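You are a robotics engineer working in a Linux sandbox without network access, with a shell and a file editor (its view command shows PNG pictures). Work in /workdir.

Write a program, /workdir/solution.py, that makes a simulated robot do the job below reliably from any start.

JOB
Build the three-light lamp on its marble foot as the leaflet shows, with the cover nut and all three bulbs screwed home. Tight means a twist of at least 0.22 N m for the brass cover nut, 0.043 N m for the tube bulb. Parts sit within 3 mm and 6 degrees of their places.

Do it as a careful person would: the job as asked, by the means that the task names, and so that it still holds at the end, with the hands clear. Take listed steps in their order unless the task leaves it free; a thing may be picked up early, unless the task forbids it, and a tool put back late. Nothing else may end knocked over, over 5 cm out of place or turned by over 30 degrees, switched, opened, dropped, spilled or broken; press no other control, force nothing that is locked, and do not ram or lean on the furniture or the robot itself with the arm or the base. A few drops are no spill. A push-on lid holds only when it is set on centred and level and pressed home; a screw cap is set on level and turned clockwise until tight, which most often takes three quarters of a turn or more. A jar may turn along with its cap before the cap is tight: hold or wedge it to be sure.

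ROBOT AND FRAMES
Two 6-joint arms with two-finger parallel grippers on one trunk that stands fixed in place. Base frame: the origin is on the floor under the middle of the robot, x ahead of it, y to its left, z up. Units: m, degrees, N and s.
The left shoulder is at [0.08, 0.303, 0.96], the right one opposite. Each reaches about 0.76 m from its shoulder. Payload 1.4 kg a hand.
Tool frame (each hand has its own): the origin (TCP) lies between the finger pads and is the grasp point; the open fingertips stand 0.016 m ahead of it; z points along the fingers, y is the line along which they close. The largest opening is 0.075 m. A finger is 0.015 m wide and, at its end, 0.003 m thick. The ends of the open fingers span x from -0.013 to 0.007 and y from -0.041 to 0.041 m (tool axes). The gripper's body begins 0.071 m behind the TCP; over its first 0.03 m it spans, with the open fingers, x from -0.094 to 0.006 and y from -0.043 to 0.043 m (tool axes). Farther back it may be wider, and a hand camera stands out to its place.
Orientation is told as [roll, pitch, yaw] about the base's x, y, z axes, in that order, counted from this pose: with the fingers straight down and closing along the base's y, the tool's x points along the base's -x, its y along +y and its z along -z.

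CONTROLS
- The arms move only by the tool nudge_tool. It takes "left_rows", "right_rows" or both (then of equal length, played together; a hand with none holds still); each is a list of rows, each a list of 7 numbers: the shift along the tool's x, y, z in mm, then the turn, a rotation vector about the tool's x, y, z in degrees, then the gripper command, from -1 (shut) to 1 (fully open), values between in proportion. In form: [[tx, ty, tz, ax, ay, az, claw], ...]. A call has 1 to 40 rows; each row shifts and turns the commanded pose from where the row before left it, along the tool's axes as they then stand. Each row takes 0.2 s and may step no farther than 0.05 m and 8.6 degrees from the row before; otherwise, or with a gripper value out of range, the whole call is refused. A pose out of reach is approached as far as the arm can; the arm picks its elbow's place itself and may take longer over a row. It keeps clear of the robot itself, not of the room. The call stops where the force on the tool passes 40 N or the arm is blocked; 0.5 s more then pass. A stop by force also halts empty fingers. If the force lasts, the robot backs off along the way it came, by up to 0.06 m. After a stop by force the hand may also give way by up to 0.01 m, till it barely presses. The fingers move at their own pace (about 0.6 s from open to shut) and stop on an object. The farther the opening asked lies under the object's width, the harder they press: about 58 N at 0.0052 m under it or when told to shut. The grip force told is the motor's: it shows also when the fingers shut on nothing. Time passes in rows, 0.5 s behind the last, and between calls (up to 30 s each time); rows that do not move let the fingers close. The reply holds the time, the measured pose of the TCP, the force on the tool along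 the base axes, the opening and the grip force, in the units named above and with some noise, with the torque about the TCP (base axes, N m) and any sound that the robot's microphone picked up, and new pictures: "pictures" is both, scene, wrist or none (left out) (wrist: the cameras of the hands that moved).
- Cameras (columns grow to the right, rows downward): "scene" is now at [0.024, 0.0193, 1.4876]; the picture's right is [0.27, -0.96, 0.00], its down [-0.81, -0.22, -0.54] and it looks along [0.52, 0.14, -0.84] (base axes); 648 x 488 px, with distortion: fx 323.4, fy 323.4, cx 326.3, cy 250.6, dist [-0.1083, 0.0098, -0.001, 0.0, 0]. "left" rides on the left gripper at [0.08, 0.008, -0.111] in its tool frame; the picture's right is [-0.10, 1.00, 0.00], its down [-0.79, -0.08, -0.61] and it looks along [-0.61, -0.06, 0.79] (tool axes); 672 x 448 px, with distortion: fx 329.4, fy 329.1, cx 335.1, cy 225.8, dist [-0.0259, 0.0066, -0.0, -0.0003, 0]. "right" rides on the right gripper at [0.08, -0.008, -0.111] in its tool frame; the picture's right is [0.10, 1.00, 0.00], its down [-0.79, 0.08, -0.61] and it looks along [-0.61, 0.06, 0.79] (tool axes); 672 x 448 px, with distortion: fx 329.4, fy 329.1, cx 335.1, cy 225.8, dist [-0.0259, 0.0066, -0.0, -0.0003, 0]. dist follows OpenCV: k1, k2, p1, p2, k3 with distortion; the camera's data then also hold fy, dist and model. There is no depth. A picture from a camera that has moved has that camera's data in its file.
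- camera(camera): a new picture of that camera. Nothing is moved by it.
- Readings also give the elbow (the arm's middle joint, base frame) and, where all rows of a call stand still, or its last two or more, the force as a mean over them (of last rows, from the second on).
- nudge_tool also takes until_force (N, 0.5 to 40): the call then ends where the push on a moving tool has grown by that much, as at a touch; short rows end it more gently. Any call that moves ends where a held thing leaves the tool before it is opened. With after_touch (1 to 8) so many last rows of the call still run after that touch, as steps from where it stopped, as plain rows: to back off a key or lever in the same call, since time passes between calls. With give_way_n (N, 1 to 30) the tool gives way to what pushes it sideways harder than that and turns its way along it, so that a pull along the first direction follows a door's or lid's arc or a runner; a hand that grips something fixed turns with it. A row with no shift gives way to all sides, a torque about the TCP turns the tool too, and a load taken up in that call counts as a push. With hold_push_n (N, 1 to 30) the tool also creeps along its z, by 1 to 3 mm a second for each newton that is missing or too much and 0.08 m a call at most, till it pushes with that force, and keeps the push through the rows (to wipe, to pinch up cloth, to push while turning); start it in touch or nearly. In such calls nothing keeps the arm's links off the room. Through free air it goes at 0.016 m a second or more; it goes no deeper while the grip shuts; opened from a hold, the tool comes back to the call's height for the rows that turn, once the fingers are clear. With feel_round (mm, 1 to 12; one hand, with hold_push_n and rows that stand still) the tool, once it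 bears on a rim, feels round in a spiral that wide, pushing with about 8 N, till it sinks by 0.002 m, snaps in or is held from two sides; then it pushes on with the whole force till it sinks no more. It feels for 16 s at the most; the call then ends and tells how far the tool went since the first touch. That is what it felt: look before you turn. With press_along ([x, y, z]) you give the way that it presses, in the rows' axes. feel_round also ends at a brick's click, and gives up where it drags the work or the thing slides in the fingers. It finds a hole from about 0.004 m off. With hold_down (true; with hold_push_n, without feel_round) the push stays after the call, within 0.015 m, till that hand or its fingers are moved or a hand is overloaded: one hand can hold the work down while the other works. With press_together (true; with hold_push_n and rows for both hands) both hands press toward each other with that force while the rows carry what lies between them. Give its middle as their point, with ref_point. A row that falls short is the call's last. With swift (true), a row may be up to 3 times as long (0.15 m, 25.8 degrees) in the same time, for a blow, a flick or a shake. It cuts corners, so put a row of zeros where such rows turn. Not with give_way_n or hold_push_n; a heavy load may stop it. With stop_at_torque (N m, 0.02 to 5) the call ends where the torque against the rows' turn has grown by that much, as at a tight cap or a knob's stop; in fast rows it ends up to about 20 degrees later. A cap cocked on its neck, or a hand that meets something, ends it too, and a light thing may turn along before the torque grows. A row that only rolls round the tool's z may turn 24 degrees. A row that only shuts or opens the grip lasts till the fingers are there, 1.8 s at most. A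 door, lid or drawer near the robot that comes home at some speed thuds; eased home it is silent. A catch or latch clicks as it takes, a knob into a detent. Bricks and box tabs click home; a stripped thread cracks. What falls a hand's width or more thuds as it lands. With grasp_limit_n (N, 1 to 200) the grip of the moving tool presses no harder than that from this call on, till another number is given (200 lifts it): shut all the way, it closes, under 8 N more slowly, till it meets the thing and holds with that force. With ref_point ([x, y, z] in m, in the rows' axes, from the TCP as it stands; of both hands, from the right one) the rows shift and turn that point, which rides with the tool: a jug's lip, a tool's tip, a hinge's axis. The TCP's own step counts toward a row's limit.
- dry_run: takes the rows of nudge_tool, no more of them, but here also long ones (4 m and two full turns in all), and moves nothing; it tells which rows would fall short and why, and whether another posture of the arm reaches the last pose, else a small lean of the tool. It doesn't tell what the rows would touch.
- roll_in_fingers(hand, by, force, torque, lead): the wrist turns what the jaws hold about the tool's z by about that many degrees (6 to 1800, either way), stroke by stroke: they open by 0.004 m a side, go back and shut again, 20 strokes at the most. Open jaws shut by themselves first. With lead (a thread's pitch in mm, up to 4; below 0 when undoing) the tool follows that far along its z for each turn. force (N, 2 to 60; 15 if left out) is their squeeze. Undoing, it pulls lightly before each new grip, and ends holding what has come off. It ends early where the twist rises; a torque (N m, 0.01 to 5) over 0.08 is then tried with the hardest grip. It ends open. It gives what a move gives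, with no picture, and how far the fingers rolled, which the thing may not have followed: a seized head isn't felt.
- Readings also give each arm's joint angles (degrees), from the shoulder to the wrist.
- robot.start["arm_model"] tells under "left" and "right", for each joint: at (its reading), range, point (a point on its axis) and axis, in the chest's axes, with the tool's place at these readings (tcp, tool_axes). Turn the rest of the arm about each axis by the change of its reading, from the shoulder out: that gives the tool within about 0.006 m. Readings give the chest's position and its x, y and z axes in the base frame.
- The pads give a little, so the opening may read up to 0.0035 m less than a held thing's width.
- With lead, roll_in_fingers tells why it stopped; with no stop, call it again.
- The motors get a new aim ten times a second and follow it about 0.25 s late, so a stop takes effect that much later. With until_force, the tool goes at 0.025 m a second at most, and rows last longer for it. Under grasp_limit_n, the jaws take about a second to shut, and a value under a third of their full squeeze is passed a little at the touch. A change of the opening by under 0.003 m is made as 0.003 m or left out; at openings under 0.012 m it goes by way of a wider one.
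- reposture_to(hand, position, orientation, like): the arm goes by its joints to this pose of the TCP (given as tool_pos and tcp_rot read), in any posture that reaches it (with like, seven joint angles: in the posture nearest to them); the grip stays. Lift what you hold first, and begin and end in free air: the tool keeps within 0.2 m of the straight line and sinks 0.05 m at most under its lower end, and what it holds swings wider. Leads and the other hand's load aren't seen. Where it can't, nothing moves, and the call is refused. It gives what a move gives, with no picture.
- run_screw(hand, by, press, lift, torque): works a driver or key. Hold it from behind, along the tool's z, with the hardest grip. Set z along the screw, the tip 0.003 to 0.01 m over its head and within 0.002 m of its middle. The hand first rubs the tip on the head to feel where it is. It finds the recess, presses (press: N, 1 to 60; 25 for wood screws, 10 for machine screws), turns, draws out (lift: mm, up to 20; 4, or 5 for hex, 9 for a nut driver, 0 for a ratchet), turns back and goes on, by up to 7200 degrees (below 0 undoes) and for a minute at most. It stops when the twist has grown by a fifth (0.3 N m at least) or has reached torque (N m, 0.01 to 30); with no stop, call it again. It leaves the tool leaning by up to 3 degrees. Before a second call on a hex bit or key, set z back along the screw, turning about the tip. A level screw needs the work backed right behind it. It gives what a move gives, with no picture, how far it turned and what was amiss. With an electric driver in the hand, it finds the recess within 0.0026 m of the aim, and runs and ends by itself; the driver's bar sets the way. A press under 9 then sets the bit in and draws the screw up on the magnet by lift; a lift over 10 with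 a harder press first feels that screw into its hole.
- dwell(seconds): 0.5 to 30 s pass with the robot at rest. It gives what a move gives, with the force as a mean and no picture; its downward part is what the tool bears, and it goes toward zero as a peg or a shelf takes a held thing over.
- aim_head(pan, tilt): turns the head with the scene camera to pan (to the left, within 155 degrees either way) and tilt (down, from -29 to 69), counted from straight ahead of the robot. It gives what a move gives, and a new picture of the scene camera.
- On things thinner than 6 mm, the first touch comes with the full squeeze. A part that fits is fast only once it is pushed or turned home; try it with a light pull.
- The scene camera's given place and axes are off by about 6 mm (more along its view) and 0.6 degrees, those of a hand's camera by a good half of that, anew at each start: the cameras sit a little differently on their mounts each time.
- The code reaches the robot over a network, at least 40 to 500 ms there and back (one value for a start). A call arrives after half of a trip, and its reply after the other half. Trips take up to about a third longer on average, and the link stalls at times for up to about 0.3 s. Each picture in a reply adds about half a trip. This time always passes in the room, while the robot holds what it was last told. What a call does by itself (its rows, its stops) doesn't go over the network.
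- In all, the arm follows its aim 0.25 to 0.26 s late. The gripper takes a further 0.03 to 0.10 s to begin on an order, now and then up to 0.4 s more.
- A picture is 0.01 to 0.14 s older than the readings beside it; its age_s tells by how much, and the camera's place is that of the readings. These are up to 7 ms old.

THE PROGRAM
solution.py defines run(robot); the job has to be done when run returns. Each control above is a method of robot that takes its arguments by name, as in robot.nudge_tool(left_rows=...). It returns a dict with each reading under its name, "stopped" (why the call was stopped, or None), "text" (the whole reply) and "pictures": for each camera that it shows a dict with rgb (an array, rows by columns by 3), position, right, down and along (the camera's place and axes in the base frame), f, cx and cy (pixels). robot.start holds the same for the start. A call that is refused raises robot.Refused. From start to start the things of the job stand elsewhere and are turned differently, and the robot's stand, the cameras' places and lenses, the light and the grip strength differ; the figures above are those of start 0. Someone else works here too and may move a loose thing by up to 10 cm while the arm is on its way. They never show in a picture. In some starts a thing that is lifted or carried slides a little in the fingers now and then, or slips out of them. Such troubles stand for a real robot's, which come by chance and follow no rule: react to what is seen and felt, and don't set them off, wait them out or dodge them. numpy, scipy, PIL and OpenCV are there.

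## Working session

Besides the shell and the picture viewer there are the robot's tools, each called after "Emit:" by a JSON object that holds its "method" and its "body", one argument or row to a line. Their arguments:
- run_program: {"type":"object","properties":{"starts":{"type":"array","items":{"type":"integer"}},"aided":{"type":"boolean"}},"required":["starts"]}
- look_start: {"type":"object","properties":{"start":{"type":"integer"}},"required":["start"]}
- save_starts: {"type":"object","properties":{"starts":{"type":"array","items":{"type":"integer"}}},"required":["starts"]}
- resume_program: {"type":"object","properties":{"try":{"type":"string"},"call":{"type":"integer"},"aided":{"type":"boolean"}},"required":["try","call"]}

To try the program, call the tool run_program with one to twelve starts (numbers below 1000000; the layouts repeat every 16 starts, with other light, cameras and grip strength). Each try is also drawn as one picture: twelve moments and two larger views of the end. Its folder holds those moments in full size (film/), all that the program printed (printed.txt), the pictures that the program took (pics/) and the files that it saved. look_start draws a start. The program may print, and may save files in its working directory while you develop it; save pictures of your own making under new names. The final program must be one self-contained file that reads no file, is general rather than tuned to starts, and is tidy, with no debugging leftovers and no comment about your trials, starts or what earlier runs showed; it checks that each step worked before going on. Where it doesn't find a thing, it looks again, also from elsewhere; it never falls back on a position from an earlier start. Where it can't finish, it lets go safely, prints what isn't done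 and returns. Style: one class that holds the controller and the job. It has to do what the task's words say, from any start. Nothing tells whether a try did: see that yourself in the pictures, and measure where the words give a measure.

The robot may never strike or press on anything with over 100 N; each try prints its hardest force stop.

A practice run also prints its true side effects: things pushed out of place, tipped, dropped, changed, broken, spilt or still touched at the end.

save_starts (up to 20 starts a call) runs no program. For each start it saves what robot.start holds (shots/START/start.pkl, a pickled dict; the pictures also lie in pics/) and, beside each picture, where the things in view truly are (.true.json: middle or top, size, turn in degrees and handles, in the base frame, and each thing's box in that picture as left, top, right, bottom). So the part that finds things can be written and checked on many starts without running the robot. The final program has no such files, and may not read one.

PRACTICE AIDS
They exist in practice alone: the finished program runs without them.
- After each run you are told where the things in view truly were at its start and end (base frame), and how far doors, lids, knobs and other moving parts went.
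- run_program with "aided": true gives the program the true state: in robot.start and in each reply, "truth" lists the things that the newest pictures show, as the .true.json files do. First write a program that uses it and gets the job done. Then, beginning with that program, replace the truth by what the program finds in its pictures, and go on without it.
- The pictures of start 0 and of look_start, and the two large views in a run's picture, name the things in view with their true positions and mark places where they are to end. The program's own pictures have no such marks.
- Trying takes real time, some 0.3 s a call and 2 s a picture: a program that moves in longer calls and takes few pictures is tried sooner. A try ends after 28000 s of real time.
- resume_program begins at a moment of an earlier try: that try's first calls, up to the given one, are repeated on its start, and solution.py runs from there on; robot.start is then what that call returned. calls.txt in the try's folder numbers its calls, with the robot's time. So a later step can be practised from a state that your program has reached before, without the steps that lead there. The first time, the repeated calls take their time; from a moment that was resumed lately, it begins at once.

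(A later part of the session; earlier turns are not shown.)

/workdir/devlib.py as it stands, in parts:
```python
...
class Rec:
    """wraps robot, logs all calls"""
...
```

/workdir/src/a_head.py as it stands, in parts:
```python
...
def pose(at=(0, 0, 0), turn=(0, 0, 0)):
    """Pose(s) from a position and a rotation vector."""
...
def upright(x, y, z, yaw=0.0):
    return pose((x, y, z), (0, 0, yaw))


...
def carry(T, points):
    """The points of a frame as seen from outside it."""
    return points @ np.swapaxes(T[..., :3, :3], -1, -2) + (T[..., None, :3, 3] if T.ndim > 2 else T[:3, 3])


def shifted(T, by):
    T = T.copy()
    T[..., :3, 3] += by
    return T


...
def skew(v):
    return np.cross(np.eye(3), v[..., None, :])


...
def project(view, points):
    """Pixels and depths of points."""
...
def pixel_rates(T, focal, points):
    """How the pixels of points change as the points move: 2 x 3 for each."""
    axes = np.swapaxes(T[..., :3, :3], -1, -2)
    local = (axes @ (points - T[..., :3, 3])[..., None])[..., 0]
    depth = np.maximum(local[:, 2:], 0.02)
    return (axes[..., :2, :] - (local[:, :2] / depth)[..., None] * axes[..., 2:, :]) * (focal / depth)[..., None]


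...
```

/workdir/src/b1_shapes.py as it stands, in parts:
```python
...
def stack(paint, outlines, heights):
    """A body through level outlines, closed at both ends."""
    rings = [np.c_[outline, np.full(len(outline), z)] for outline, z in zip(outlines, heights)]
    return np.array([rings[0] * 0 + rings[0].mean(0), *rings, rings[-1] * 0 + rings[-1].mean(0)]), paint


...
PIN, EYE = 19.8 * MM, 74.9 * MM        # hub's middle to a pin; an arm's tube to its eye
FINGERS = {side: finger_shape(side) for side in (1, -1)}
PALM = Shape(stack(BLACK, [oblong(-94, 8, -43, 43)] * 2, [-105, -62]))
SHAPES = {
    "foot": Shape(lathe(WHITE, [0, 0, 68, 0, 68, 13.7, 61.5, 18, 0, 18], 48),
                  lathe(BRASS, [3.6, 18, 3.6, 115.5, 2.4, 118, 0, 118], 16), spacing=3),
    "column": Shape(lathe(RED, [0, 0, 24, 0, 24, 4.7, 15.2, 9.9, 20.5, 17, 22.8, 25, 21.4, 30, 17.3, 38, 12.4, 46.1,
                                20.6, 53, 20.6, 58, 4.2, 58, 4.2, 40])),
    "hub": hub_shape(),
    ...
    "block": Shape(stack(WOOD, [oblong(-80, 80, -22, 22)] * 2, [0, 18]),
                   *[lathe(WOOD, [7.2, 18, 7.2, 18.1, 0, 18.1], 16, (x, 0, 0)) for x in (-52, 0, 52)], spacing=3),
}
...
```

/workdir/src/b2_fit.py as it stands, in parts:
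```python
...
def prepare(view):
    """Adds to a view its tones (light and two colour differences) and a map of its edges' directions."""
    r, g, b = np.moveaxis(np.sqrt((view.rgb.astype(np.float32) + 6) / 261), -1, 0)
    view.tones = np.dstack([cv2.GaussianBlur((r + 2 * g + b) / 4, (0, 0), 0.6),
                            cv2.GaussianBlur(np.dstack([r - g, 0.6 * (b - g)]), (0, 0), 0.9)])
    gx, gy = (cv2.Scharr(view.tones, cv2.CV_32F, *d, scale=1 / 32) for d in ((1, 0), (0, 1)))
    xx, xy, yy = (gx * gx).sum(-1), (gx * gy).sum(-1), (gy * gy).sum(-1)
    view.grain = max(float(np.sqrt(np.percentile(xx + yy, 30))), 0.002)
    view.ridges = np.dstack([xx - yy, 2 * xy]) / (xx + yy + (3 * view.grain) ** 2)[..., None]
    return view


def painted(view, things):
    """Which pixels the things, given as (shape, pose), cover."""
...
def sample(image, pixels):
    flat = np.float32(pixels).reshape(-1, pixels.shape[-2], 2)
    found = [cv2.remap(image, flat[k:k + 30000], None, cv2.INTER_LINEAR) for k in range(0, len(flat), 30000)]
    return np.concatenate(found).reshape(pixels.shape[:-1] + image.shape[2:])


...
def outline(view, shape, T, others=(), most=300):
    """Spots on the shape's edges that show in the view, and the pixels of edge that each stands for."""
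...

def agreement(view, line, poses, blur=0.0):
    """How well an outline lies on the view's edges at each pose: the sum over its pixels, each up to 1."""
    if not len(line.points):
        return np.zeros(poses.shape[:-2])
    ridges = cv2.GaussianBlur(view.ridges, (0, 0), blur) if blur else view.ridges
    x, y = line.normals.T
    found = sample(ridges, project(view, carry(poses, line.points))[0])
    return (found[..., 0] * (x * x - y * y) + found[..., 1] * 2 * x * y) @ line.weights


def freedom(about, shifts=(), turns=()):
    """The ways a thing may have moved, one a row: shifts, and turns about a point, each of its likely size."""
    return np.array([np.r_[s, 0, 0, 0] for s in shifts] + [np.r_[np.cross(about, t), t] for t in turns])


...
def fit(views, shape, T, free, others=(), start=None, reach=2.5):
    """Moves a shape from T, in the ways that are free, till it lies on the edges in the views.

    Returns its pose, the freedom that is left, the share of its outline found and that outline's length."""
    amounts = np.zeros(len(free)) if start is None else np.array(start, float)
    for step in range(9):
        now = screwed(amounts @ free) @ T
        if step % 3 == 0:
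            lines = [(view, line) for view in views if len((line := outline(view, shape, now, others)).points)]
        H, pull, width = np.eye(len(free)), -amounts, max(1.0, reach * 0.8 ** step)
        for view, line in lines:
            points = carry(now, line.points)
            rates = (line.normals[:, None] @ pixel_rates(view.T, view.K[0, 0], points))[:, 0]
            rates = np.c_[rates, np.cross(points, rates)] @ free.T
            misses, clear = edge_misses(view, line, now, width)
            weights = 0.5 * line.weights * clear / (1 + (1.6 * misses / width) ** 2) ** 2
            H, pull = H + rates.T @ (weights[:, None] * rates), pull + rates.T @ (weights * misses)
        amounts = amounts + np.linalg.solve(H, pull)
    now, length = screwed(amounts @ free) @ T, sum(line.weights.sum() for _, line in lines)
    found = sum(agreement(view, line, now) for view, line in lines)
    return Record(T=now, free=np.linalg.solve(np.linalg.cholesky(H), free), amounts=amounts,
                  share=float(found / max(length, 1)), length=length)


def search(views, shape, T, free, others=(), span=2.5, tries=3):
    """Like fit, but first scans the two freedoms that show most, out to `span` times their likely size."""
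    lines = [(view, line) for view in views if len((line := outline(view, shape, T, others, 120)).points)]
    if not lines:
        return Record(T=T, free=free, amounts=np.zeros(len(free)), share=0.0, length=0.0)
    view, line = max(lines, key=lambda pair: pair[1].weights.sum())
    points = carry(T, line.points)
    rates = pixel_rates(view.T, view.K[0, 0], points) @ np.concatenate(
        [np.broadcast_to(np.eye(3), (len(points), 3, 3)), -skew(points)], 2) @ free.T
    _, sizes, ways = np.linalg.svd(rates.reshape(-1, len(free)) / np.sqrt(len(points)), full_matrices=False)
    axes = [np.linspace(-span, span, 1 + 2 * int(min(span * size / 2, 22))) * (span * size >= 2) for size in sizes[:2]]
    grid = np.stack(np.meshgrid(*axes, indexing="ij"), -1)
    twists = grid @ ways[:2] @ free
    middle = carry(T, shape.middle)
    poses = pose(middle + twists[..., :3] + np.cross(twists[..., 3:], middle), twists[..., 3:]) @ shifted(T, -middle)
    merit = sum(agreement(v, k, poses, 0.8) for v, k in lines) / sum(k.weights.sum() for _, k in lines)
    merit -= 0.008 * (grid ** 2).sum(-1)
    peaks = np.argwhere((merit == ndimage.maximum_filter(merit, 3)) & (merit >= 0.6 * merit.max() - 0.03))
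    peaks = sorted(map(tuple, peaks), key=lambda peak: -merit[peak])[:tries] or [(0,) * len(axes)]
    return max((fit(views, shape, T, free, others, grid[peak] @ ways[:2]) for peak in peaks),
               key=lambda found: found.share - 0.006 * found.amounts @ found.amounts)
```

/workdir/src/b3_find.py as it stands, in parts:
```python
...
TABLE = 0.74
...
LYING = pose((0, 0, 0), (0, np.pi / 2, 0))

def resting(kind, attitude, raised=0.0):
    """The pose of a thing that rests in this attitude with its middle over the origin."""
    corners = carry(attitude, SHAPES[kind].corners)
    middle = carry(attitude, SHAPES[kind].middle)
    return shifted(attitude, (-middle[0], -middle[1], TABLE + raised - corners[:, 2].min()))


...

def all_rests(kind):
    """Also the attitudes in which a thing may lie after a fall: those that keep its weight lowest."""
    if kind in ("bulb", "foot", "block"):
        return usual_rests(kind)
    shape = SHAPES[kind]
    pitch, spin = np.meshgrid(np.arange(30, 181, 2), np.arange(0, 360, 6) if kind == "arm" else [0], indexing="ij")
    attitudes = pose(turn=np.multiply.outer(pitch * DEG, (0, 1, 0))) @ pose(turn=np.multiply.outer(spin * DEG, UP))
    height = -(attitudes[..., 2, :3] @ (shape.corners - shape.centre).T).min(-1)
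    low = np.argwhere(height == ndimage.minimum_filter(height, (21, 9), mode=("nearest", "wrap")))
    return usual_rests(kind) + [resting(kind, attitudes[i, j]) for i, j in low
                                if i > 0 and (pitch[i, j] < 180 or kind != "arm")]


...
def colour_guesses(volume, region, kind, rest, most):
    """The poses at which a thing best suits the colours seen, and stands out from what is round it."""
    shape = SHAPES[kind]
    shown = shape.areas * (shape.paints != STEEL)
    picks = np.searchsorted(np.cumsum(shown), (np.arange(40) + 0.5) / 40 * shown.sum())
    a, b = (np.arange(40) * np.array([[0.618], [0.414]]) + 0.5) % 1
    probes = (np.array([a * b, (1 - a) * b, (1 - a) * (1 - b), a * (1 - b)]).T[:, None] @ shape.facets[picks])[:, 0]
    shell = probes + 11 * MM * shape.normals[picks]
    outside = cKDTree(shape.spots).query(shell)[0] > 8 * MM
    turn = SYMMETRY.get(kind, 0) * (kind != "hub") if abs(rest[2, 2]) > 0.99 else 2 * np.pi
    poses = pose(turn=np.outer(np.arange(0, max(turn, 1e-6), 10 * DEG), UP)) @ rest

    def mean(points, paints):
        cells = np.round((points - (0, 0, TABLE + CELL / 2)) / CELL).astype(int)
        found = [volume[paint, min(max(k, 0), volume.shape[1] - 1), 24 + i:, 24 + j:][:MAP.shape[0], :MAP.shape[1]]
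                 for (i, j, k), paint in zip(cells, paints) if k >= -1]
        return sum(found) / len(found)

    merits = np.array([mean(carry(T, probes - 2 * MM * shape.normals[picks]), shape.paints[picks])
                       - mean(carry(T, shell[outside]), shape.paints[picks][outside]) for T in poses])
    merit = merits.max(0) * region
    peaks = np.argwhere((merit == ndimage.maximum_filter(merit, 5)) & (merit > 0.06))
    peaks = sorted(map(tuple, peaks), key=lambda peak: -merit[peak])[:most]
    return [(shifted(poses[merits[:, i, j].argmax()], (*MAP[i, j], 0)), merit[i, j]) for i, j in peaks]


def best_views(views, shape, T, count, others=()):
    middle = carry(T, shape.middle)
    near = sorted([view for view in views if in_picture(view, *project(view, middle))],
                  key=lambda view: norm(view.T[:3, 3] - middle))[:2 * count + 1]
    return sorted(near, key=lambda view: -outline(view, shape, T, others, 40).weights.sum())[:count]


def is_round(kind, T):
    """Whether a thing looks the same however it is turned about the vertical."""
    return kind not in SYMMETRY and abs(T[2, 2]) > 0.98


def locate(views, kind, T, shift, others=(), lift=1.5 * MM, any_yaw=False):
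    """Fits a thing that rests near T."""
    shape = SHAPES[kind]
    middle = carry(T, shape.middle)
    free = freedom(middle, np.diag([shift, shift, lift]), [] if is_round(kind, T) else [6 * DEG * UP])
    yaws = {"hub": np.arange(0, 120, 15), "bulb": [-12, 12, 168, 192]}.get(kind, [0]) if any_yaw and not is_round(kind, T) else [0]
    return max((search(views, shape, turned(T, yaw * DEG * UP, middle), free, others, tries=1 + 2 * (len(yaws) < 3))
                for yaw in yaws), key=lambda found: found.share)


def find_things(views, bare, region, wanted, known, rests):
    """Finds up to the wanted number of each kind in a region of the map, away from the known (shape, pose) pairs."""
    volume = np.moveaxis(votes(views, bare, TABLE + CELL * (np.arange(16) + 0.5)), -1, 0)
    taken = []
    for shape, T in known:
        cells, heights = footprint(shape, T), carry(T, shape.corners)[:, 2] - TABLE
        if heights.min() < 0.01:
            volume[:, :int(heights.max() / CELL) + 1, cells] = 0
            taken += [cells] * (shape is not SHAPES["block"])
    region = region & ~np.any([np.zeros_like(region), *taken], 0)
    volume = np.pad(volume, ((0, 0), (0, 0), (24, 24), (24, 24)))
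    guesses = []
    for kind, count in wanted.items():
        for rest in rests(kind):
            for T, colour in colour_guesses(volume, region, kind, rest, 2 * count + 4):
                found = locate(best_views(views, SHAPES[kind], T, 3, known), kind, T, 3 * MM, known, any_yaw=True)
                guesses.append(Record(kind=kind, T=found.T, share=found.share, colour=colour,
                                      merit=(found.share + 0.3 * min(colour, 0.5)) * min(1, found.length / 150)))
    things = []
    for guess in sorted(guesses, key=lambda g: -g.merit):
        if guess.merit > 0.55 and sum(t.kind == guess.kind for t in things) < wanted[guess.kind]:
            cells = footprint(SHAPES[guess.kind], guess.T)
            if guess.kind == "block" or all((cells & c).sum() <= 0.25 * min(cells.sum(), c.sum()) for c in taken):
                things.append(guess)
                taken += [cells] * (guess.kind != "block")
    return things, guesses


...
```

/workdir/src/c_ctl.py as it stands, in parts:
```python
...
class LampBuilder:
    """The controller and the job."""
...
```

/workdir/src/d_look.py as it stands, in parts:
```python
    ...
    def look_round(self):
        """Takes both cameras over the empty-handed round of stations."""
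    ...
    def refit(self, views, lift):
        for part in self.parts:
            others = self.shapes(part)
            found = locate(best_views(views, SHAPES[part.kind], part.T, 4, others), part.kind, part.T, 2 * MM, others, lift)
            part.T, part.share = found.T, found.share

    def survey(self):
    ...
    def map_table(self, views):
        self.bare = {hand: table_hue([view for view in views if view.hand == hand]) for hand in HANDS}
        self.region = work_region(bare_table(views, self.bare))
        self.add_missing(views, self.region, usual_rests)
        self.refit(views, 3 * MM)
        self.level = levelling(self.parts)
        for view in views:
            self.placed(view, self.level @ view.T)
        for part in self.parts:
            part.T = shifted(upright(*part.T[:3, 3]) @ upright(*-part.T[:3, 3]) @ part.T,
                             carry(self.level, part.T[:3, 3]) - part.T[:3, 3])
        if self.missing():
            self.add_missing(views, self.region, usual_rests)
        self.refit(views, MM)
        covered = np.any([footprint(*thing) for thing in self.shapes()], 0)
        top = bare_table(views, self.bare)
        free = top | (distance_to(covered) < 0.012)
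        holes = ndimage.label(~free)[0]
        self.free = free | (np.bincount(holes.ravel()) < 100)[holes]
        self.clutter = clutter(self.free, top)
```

View /workdir/tmp/a.png

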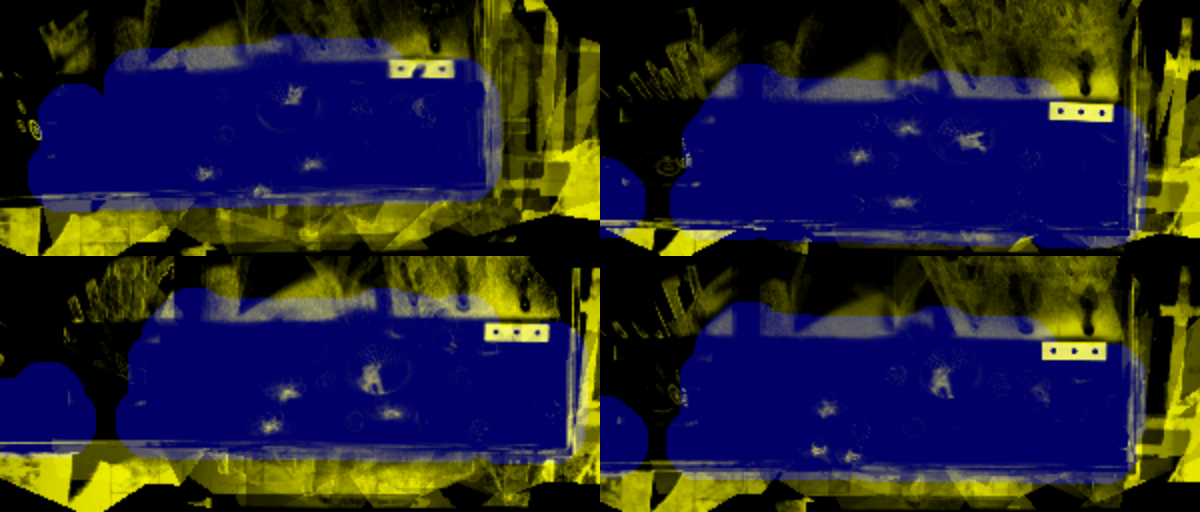

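```bash
cd /workdir && python - <<'E'
s=open('src/b3_find.py').read()
s=s.replace('''    shown = shape.areas * (shape.paints != STEEL)
''','''    shown = shape.areas * (shape.paints != STEEL) * (shape.normals[:, 2] > 0.5 if kind == "block" else 1)
''')
s=s.replace('''    shell = probes + 11 * MM * shape.normals[picks]
''','''    shell = probes + 11 * MM * shape.normals[picks]
    if kind == "block":
        shell = probes * (1, 1, 0) / np.abs(probes[:, :2] / (0.09, 0.032)).max(1)[:, None] + probes * UP
''')
open('src/b3_find.py','w').write(s)
s=open('src/d_look.py').read()
s=s.replace('''            part.T = shifted(upright(*part.T[:3, 3]) @ upright(*-part.T[:3, 3]) @ part.T,
                             carry(self.level, part.T[:3, 3]) - part.T[:3, 3])
''','''            part.T = grounded(part.kind, shifted(part.T, carry(self.level, part.T[:3, 3]) - part.T[:3, 3]))
''')
open('src/d_look.py','w').write(s)
s=open('src/b3_find.py').read()
a=s.index('def resting(');b=s.index('def all_rests(')
s=s[:a]+'''def grounded(kind, T):
    """T at the height at which the thing rests on the table, or an upright bulb in a hole of the block."""
    raised = 4 * MM * (kind == "bulb" and T[2, 2] > 0.9)
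    return shifted(T, (TABLE + raised - carry(T, SHAPES[kind].corners)[:, 2].min()) * UP)


def resting(kind, attitude):
    """The pose of a thing that rests in this attitude with its middle over the origin."""
    return grounded(kind, shifted(attitude, -carry(attitude, SHAPES[kind].middle)))


def usual_rests(kind):
    return [resting(kind, attitude) for attitude in [np.eye(4)] + [LYING] * (kind == "bulb")]


'''+s[b:]
open('src/b3_find.py','w').write(s)
E
python tmp/d1.py 0 2 6 7 11 14 | sed 's/ \(cup\|sle\|sha\|col\|nut\|foo\)[0-9./-]*//g'
```

```text
0 t 11.7 {} level [ 0.05 -0.77  0.  ] 13048 blo0.85/0.6 bul0.71/-1.9 bul0.71/-0.8 hub0.69/0.5 arm0.71/-0.5 bul0.70/-1.2 arm0.71/0.9 arm0.53/-0.3
2 t 14.1 {} level [-0.13 -0.6   0.  ] 10420 blo0.85/0.0 arm0.73/1.1 hub0.71/0.9 arm0.67/-0.5 bul0.76/-0.2 bul0.72/-1.5 arm0.54/-0.1 bul0.75/-1.8
6 t 15.0 {'bulb': 1} level [-0.08 -0.91  0.  ] 10989 blo0.75/0.3 hub0.64/-0.1 arm0.55/0.2 bul0.71/-1.1 arm0.52/0.9 bul0.68/-2.5 arm0.52/-0.5
7 t 11.7 {} level [ 0.13 -0.8   0.  ] 15066 blo0.86/0.1 arm0.75/0.3 bul0.67/-1.5 arm0.72/0.7 hub0.69/-0.1 arm0.72/-0.2 bul0.49/-0.1 bul0.51/-2.0
11 t 11.5 {} level [ 0.08 -0.92  0.  ] 13172 bul0.72/-0.3 bul0.68/-1.1 hub0.69/-0.3 arm0.60/-1.0 bul0.74/-0.6 arm0.62/0.0 blo0.79/-0.2 arm0.61/-0.2
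14 t 11.8 {} level [-0.2  -0.67  0.  ] 13731 blo0.88/0.6 bul0.78/-1.7 bul0.73/-0.9 arm0.75/0.9 arm0.78/0.1 arm0.74/0.3 hub0.68/-0.3 bul0.78/-1.1
```

```bash
cd /workdir && python - <<'E'
s=open('src/b2_fit.py').read()
a=s.index('def agreement(');b=s.index('def freedom(')
s=s[:a]+'''def agreement(ridges, line, pixels):
    """How well an outline at these pixels lies on a picture's edges: the sum over its length, each pixel up to 1."""
    x, y = line.normals.T
    found = sample(ridges, pixels)
    return found.reshape(found.shape[:-2] + (-1,)) @ np.float32(np.c_[x * x - y * y, 2 * x * y] * line.weights[:, None]).ravel()


'''+s[b:]
s=s.replace('''    found = sum(agreement(view, line, now) for view, line in lines)
''','''    found = sum(agreement(view.ridges, line, project(view, carry(now, line.points))[0]) for view, line in lines)
''')
s=s.replace('''    return view


def painted''','''    view.soft_ridges = cv2.GaussianBlur(view.ridges, (0, 0), 0.9)
    return view


def painted''')
a=s.index('def search(')
s=s[:a]+'''def search(views, shape, T, free, others=(), span=2.5, tries=3):
    """Like fit, but first scans the three freedoms that show most, out to `span` times their likely size."""
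    lines = [(view, line) for view in views if len((line := outline(view, shape, T, others, 50)).points)]
    if not lines:
        return Record(T=T, free=free, amounts=np.zeros(len(free)), share=0.0, length=0.0)
    rates = []
    for view, line in lines:
        points = carry(T, line.points)
        rates.append(pixel_rates(view.T, view.K[0, 0], points) @ (free[:, :3].T - skew(points) @ free[:, 3:].T))
    across = np.vstack([(line.normals[:, None] @ rate)[:, 0] for (_, line), rate in zip(lines, rates)])
    _, sizes, ways = np.linalg.svd(across / np.sqrt(len(across)))
    steps = [int(min(span * size / 1.2, most)) for size, most in zip(sizes, (16, 12, 4))]
    grid = np.stack(np.meshgrid(*[np.arange(-n, n + 1) * span / max(n, 1) for n in steps], indexing="ij"), -1)
    amounts = grid @ ways[:len(steps)]
    merit = sum(agreement(view.soft_ridges, line, np.float32(project(view, carry(T, line.points))[0])
                          + np.tensordot(np.float32(amounts), np.float32(rate), (-1, -1)))
                for (view, line), rate in zip(lines, rates))
    merit = merit / sum(line.weights.sum() for _, line in lines) - 0.008 * (grid ** 2).sum(-1)
    peaks = np.argwhere((merit == ndimage.maximum_filter(merit, 3)) & (merit >= min(0.6 * merit.max() - 0.03, merit.max())))
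    peaks = sorted(map(tuple, peaks), key=lambda peak: -merit[peak])[:tries]
    return max((fit(views, shape, T, free, others, amounts[peak]) for peak in peaks),
               key=lambda found: found.share - 0.006 * found.amounts @ found.amounts)
'''
open('src/b2_fit.py','w').write(s)
s=open('src/b3_find.py').read()
s=s.replace('''    return [resting(kind, attitude) for attitude in [np.eye(4)] + [LYING] * (kind == "bulb")]''','''    return [resting(kind, LYING if kind == "bulb" else np.eye(4))]''')
a=s.index('        for rest in rests(kind):\n');b=s.index('    things = []')
s=s[:a]+'''        starts = [start for rest in rests(kind) for start in colour_guesses(volume, region, kind, rest, 2 * count + 4)]
        if kind == "bulb":
            starts += [(grounded(kind, T @ pose((x * MM, 0, 0))), 0.5)
                       for shape, T in known if shape is SHAPES["block"] for x in HOLES]
        for T, colour in starts:
            found = locate(best_views(views, SHAPES[kind], T, 3, known), kind, T, 3 * MM, known, any_yaw=True)
            guesses.append(Record(kind=kind, T=found.T, share=found.share, colour=colour,
                                  merit=(found.share + 0.3 * min(colour, 0.5)) * min(1, found.length / 150)))
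'''+s[b:]
s=s.replace('"bulb": [-12, 12, 168, 192]','"bulb": [0, 180]').replace('np.arange(0, 120, 15)','np.arange(0, 120, 24)')
s=s.replace('[] if is_round(kind, T) else [6 * DEG * UP])','[] if is_round(kind, T) else [(8 if any_yaw else 5) * DEG * UP])')
open('src/b3_find.py','w').write(s)
s=open('src/b1_shapes.py').read()
s=s.replace('for x in (-52, 0, 52)]','for x in HOLES]').replace('FINGERS = {','HOLES = (-52, 0, 52)                   # mm along the block\nFINGERS = {')
open('src/b1_shapes.py','w').write(s)
E
python tmp/d1.py 0 2 6 7 11 14
```

```text
0 t 20.9 {} level [ 0.05 -0.7   0.  ] 13037 cup0.86/0.3 foo0.89/1.5 blo0.85/0.3 cup0.86/0.3 sha0.76/-0.3 cup0.84/-0.6 col0.81/-0.5 sle0.77/0.3 nut0.81/-1.0 sle0.78/0.7 sha0.75/0.3 sha0.79/0.1 bul0.71/-2.2 bul0.71/-1.0 bul0.70/-1.4 arm0.71/-0.6 hub0.69/0.5 arm0.70/-0.4 sle0.74/0.4 arm0.71/1.0
2 t 17.5 {} level [-0.04 -0.75  0.  ] 10375 cup0.87/-0.7 cup0.85/-0.2 cup0.86/-0.2 foo0.88/1.0 col0.80/-1.1 nut0.80/-1.0 bul0.76/-0.9 sle0.78/-0.1 sle0.75/0.1 bul0.75/-1.8 sle0.76/-0.3 sha0.77/0.1 sha0.76/1.1 blo0.85/0.0 arm0.72/0.5 hub0.71/0.7 arm0.72/-0.4 sha0.73/-0.9 bul0.72/-1.4 arm0.68/-0.5
6 t 18.2 {} level [-0.07 -0.94  0.  ] 10980 foo0.86/0.8 nut0.83/-0.8 cup0.78/-0.5 cup0.78/-0.4 arm0.74/0.1 col0.73/-1.7 cup0.79/-0.5 sha0.74/0.3 sha0.72/-0.1 sle0.69/0.1 sle0.67/-0.2 blo0.82/0.3 sle0.66/1.0 arm0.63/0.5 bul0.71/-1.1 hub0.64/-0.1 arm0.67/-0.7 sha0.67/-1.1 bul0.68/-2.6 bul0.66/4.8
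7 t 14.4 {} level [ 0.27 -0.84  0.  ] 15116 blo0.86/-0.2 nut0.87/-0.2 foo0.84/1.2 cup0.81/-0.0 cup0.78/0.3 cup0.79/-0.8 arm0.75/-0.2 arm0.71/-0.8 bul0.67/-1.5 arm0.72/0.9 sha0.69/0.1 hub0.69/-0.3 col0.70/-0.5 sha0.73/-0.9 sle0.67/0.3 sha0.73/-1.5 sle0.68/0.7 sle0.66/0.3 bul0.49/-0.8 bul0.51/-2.5
11 t 14.6 {} level [ 0.08 -0.96  0.  ] 13175 foo0.83/1.2 cup0.80/1.2 cup0.78/0.4 bul0.72/-0.3 cup0.75/-0.0 sle0.72/0.6 nut0.72/-1.4 bul0.68/-1.0 blo0.79/-0.1 col0.68/-1.3 sha0.72/-0.9 hub0.69/-0.4 sle0.65/-0.0 sle0.68/-0.3 sha0.72/-0.9 sha0.69/-0.2 arm0.61/-0.2 arm0.61/-1.0 bul0.46/-0.4 arm0.62/0.1
14 t 14.3 {} level [-0.18 -0.73  0.  ] 13715 blo0.88/0.8 cup0.86/0.3 cup0.86/-0.3 foo0.87/1.6 cup0.86/-0.2 nut0.83/-1.8 col0.82/-0.9 sle0.79/0.6 bul0.78/-1.7 bul0.78/-1.2 bul0.73/-0.8 sle0.75/0.9 arm0.78/0.1 arm0.75/0.9 sle0.77/-0.4 arm0.74/0.2 sha0.76/0.3 sha0.76/0.8 sha0.78/-0.2 hub0.68/-0.2
```

```bash
cd /workdir && python - <<'E'
s=open('src/b3_find.py').read()
s=s.replace('''    middle = carry(T, shape.middle)
    free = freedom(middle, np.diag([shift''','''    middle = carry(T, 35 * MM * UP if kind == "bulb" else shape.middle)
    free = freedom(middle, np.diag([shift''')
open('src/b3_find.py','w').write(s)
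s=open('src/d_look.py').read()
s=s.replace('''            found = locate(best_views(views, SHAPES[part.kind], part.T, 4, others), part.kind, part.T, 2 * MM, others, lift)
''','''            found = locate(best_views(views, SHAPES[part.kind], part.T, 4, others), part.kind, part.T, 2 * MM, others,
                           lift, any_yaw=part.kind == "bulb")
''')
open('src/d_look.py','w').write(s)
E
cat > solution.py <<'E'
import sys, pickle, glob
sys.path.insert(0,'/workdir')
exec(compile(''.join(open(f).read() for f in sorted(glob.glob('/workdir/src/*.py'))),'all','exec'))
from devlib import Rec
def run(robot):
    LampBuilder(Rec(robot)).look_round()
E
python tmp/d1.py 7 11 | sed 's/ \(cup\|sle\|sha\|col\|nut\|foo\)[0-9./-]*//g'
```

```text
7 t 13.6 {} level [ 0.27 -0.84  0.  ] 15116 blo0.85/-0.2 bul0.79/-1.0 bul0.76/-2.6 arm0.75/-0.2 arm0.71/-0.8 bul0.67/-1.5 arm0.72/0.9 hub0.69/-0.3
11 t 13.4 {} level [ 0.08 -0.96  0.  ] 13175 bul0.74/-0.5 bul0.72/-0.3 blo0.79/-0.1 hub0.69/-0.4 bul0.68/-1.0 arm0.61/-0.2 arm0.61/-1.0 arm0.62/0.1
```

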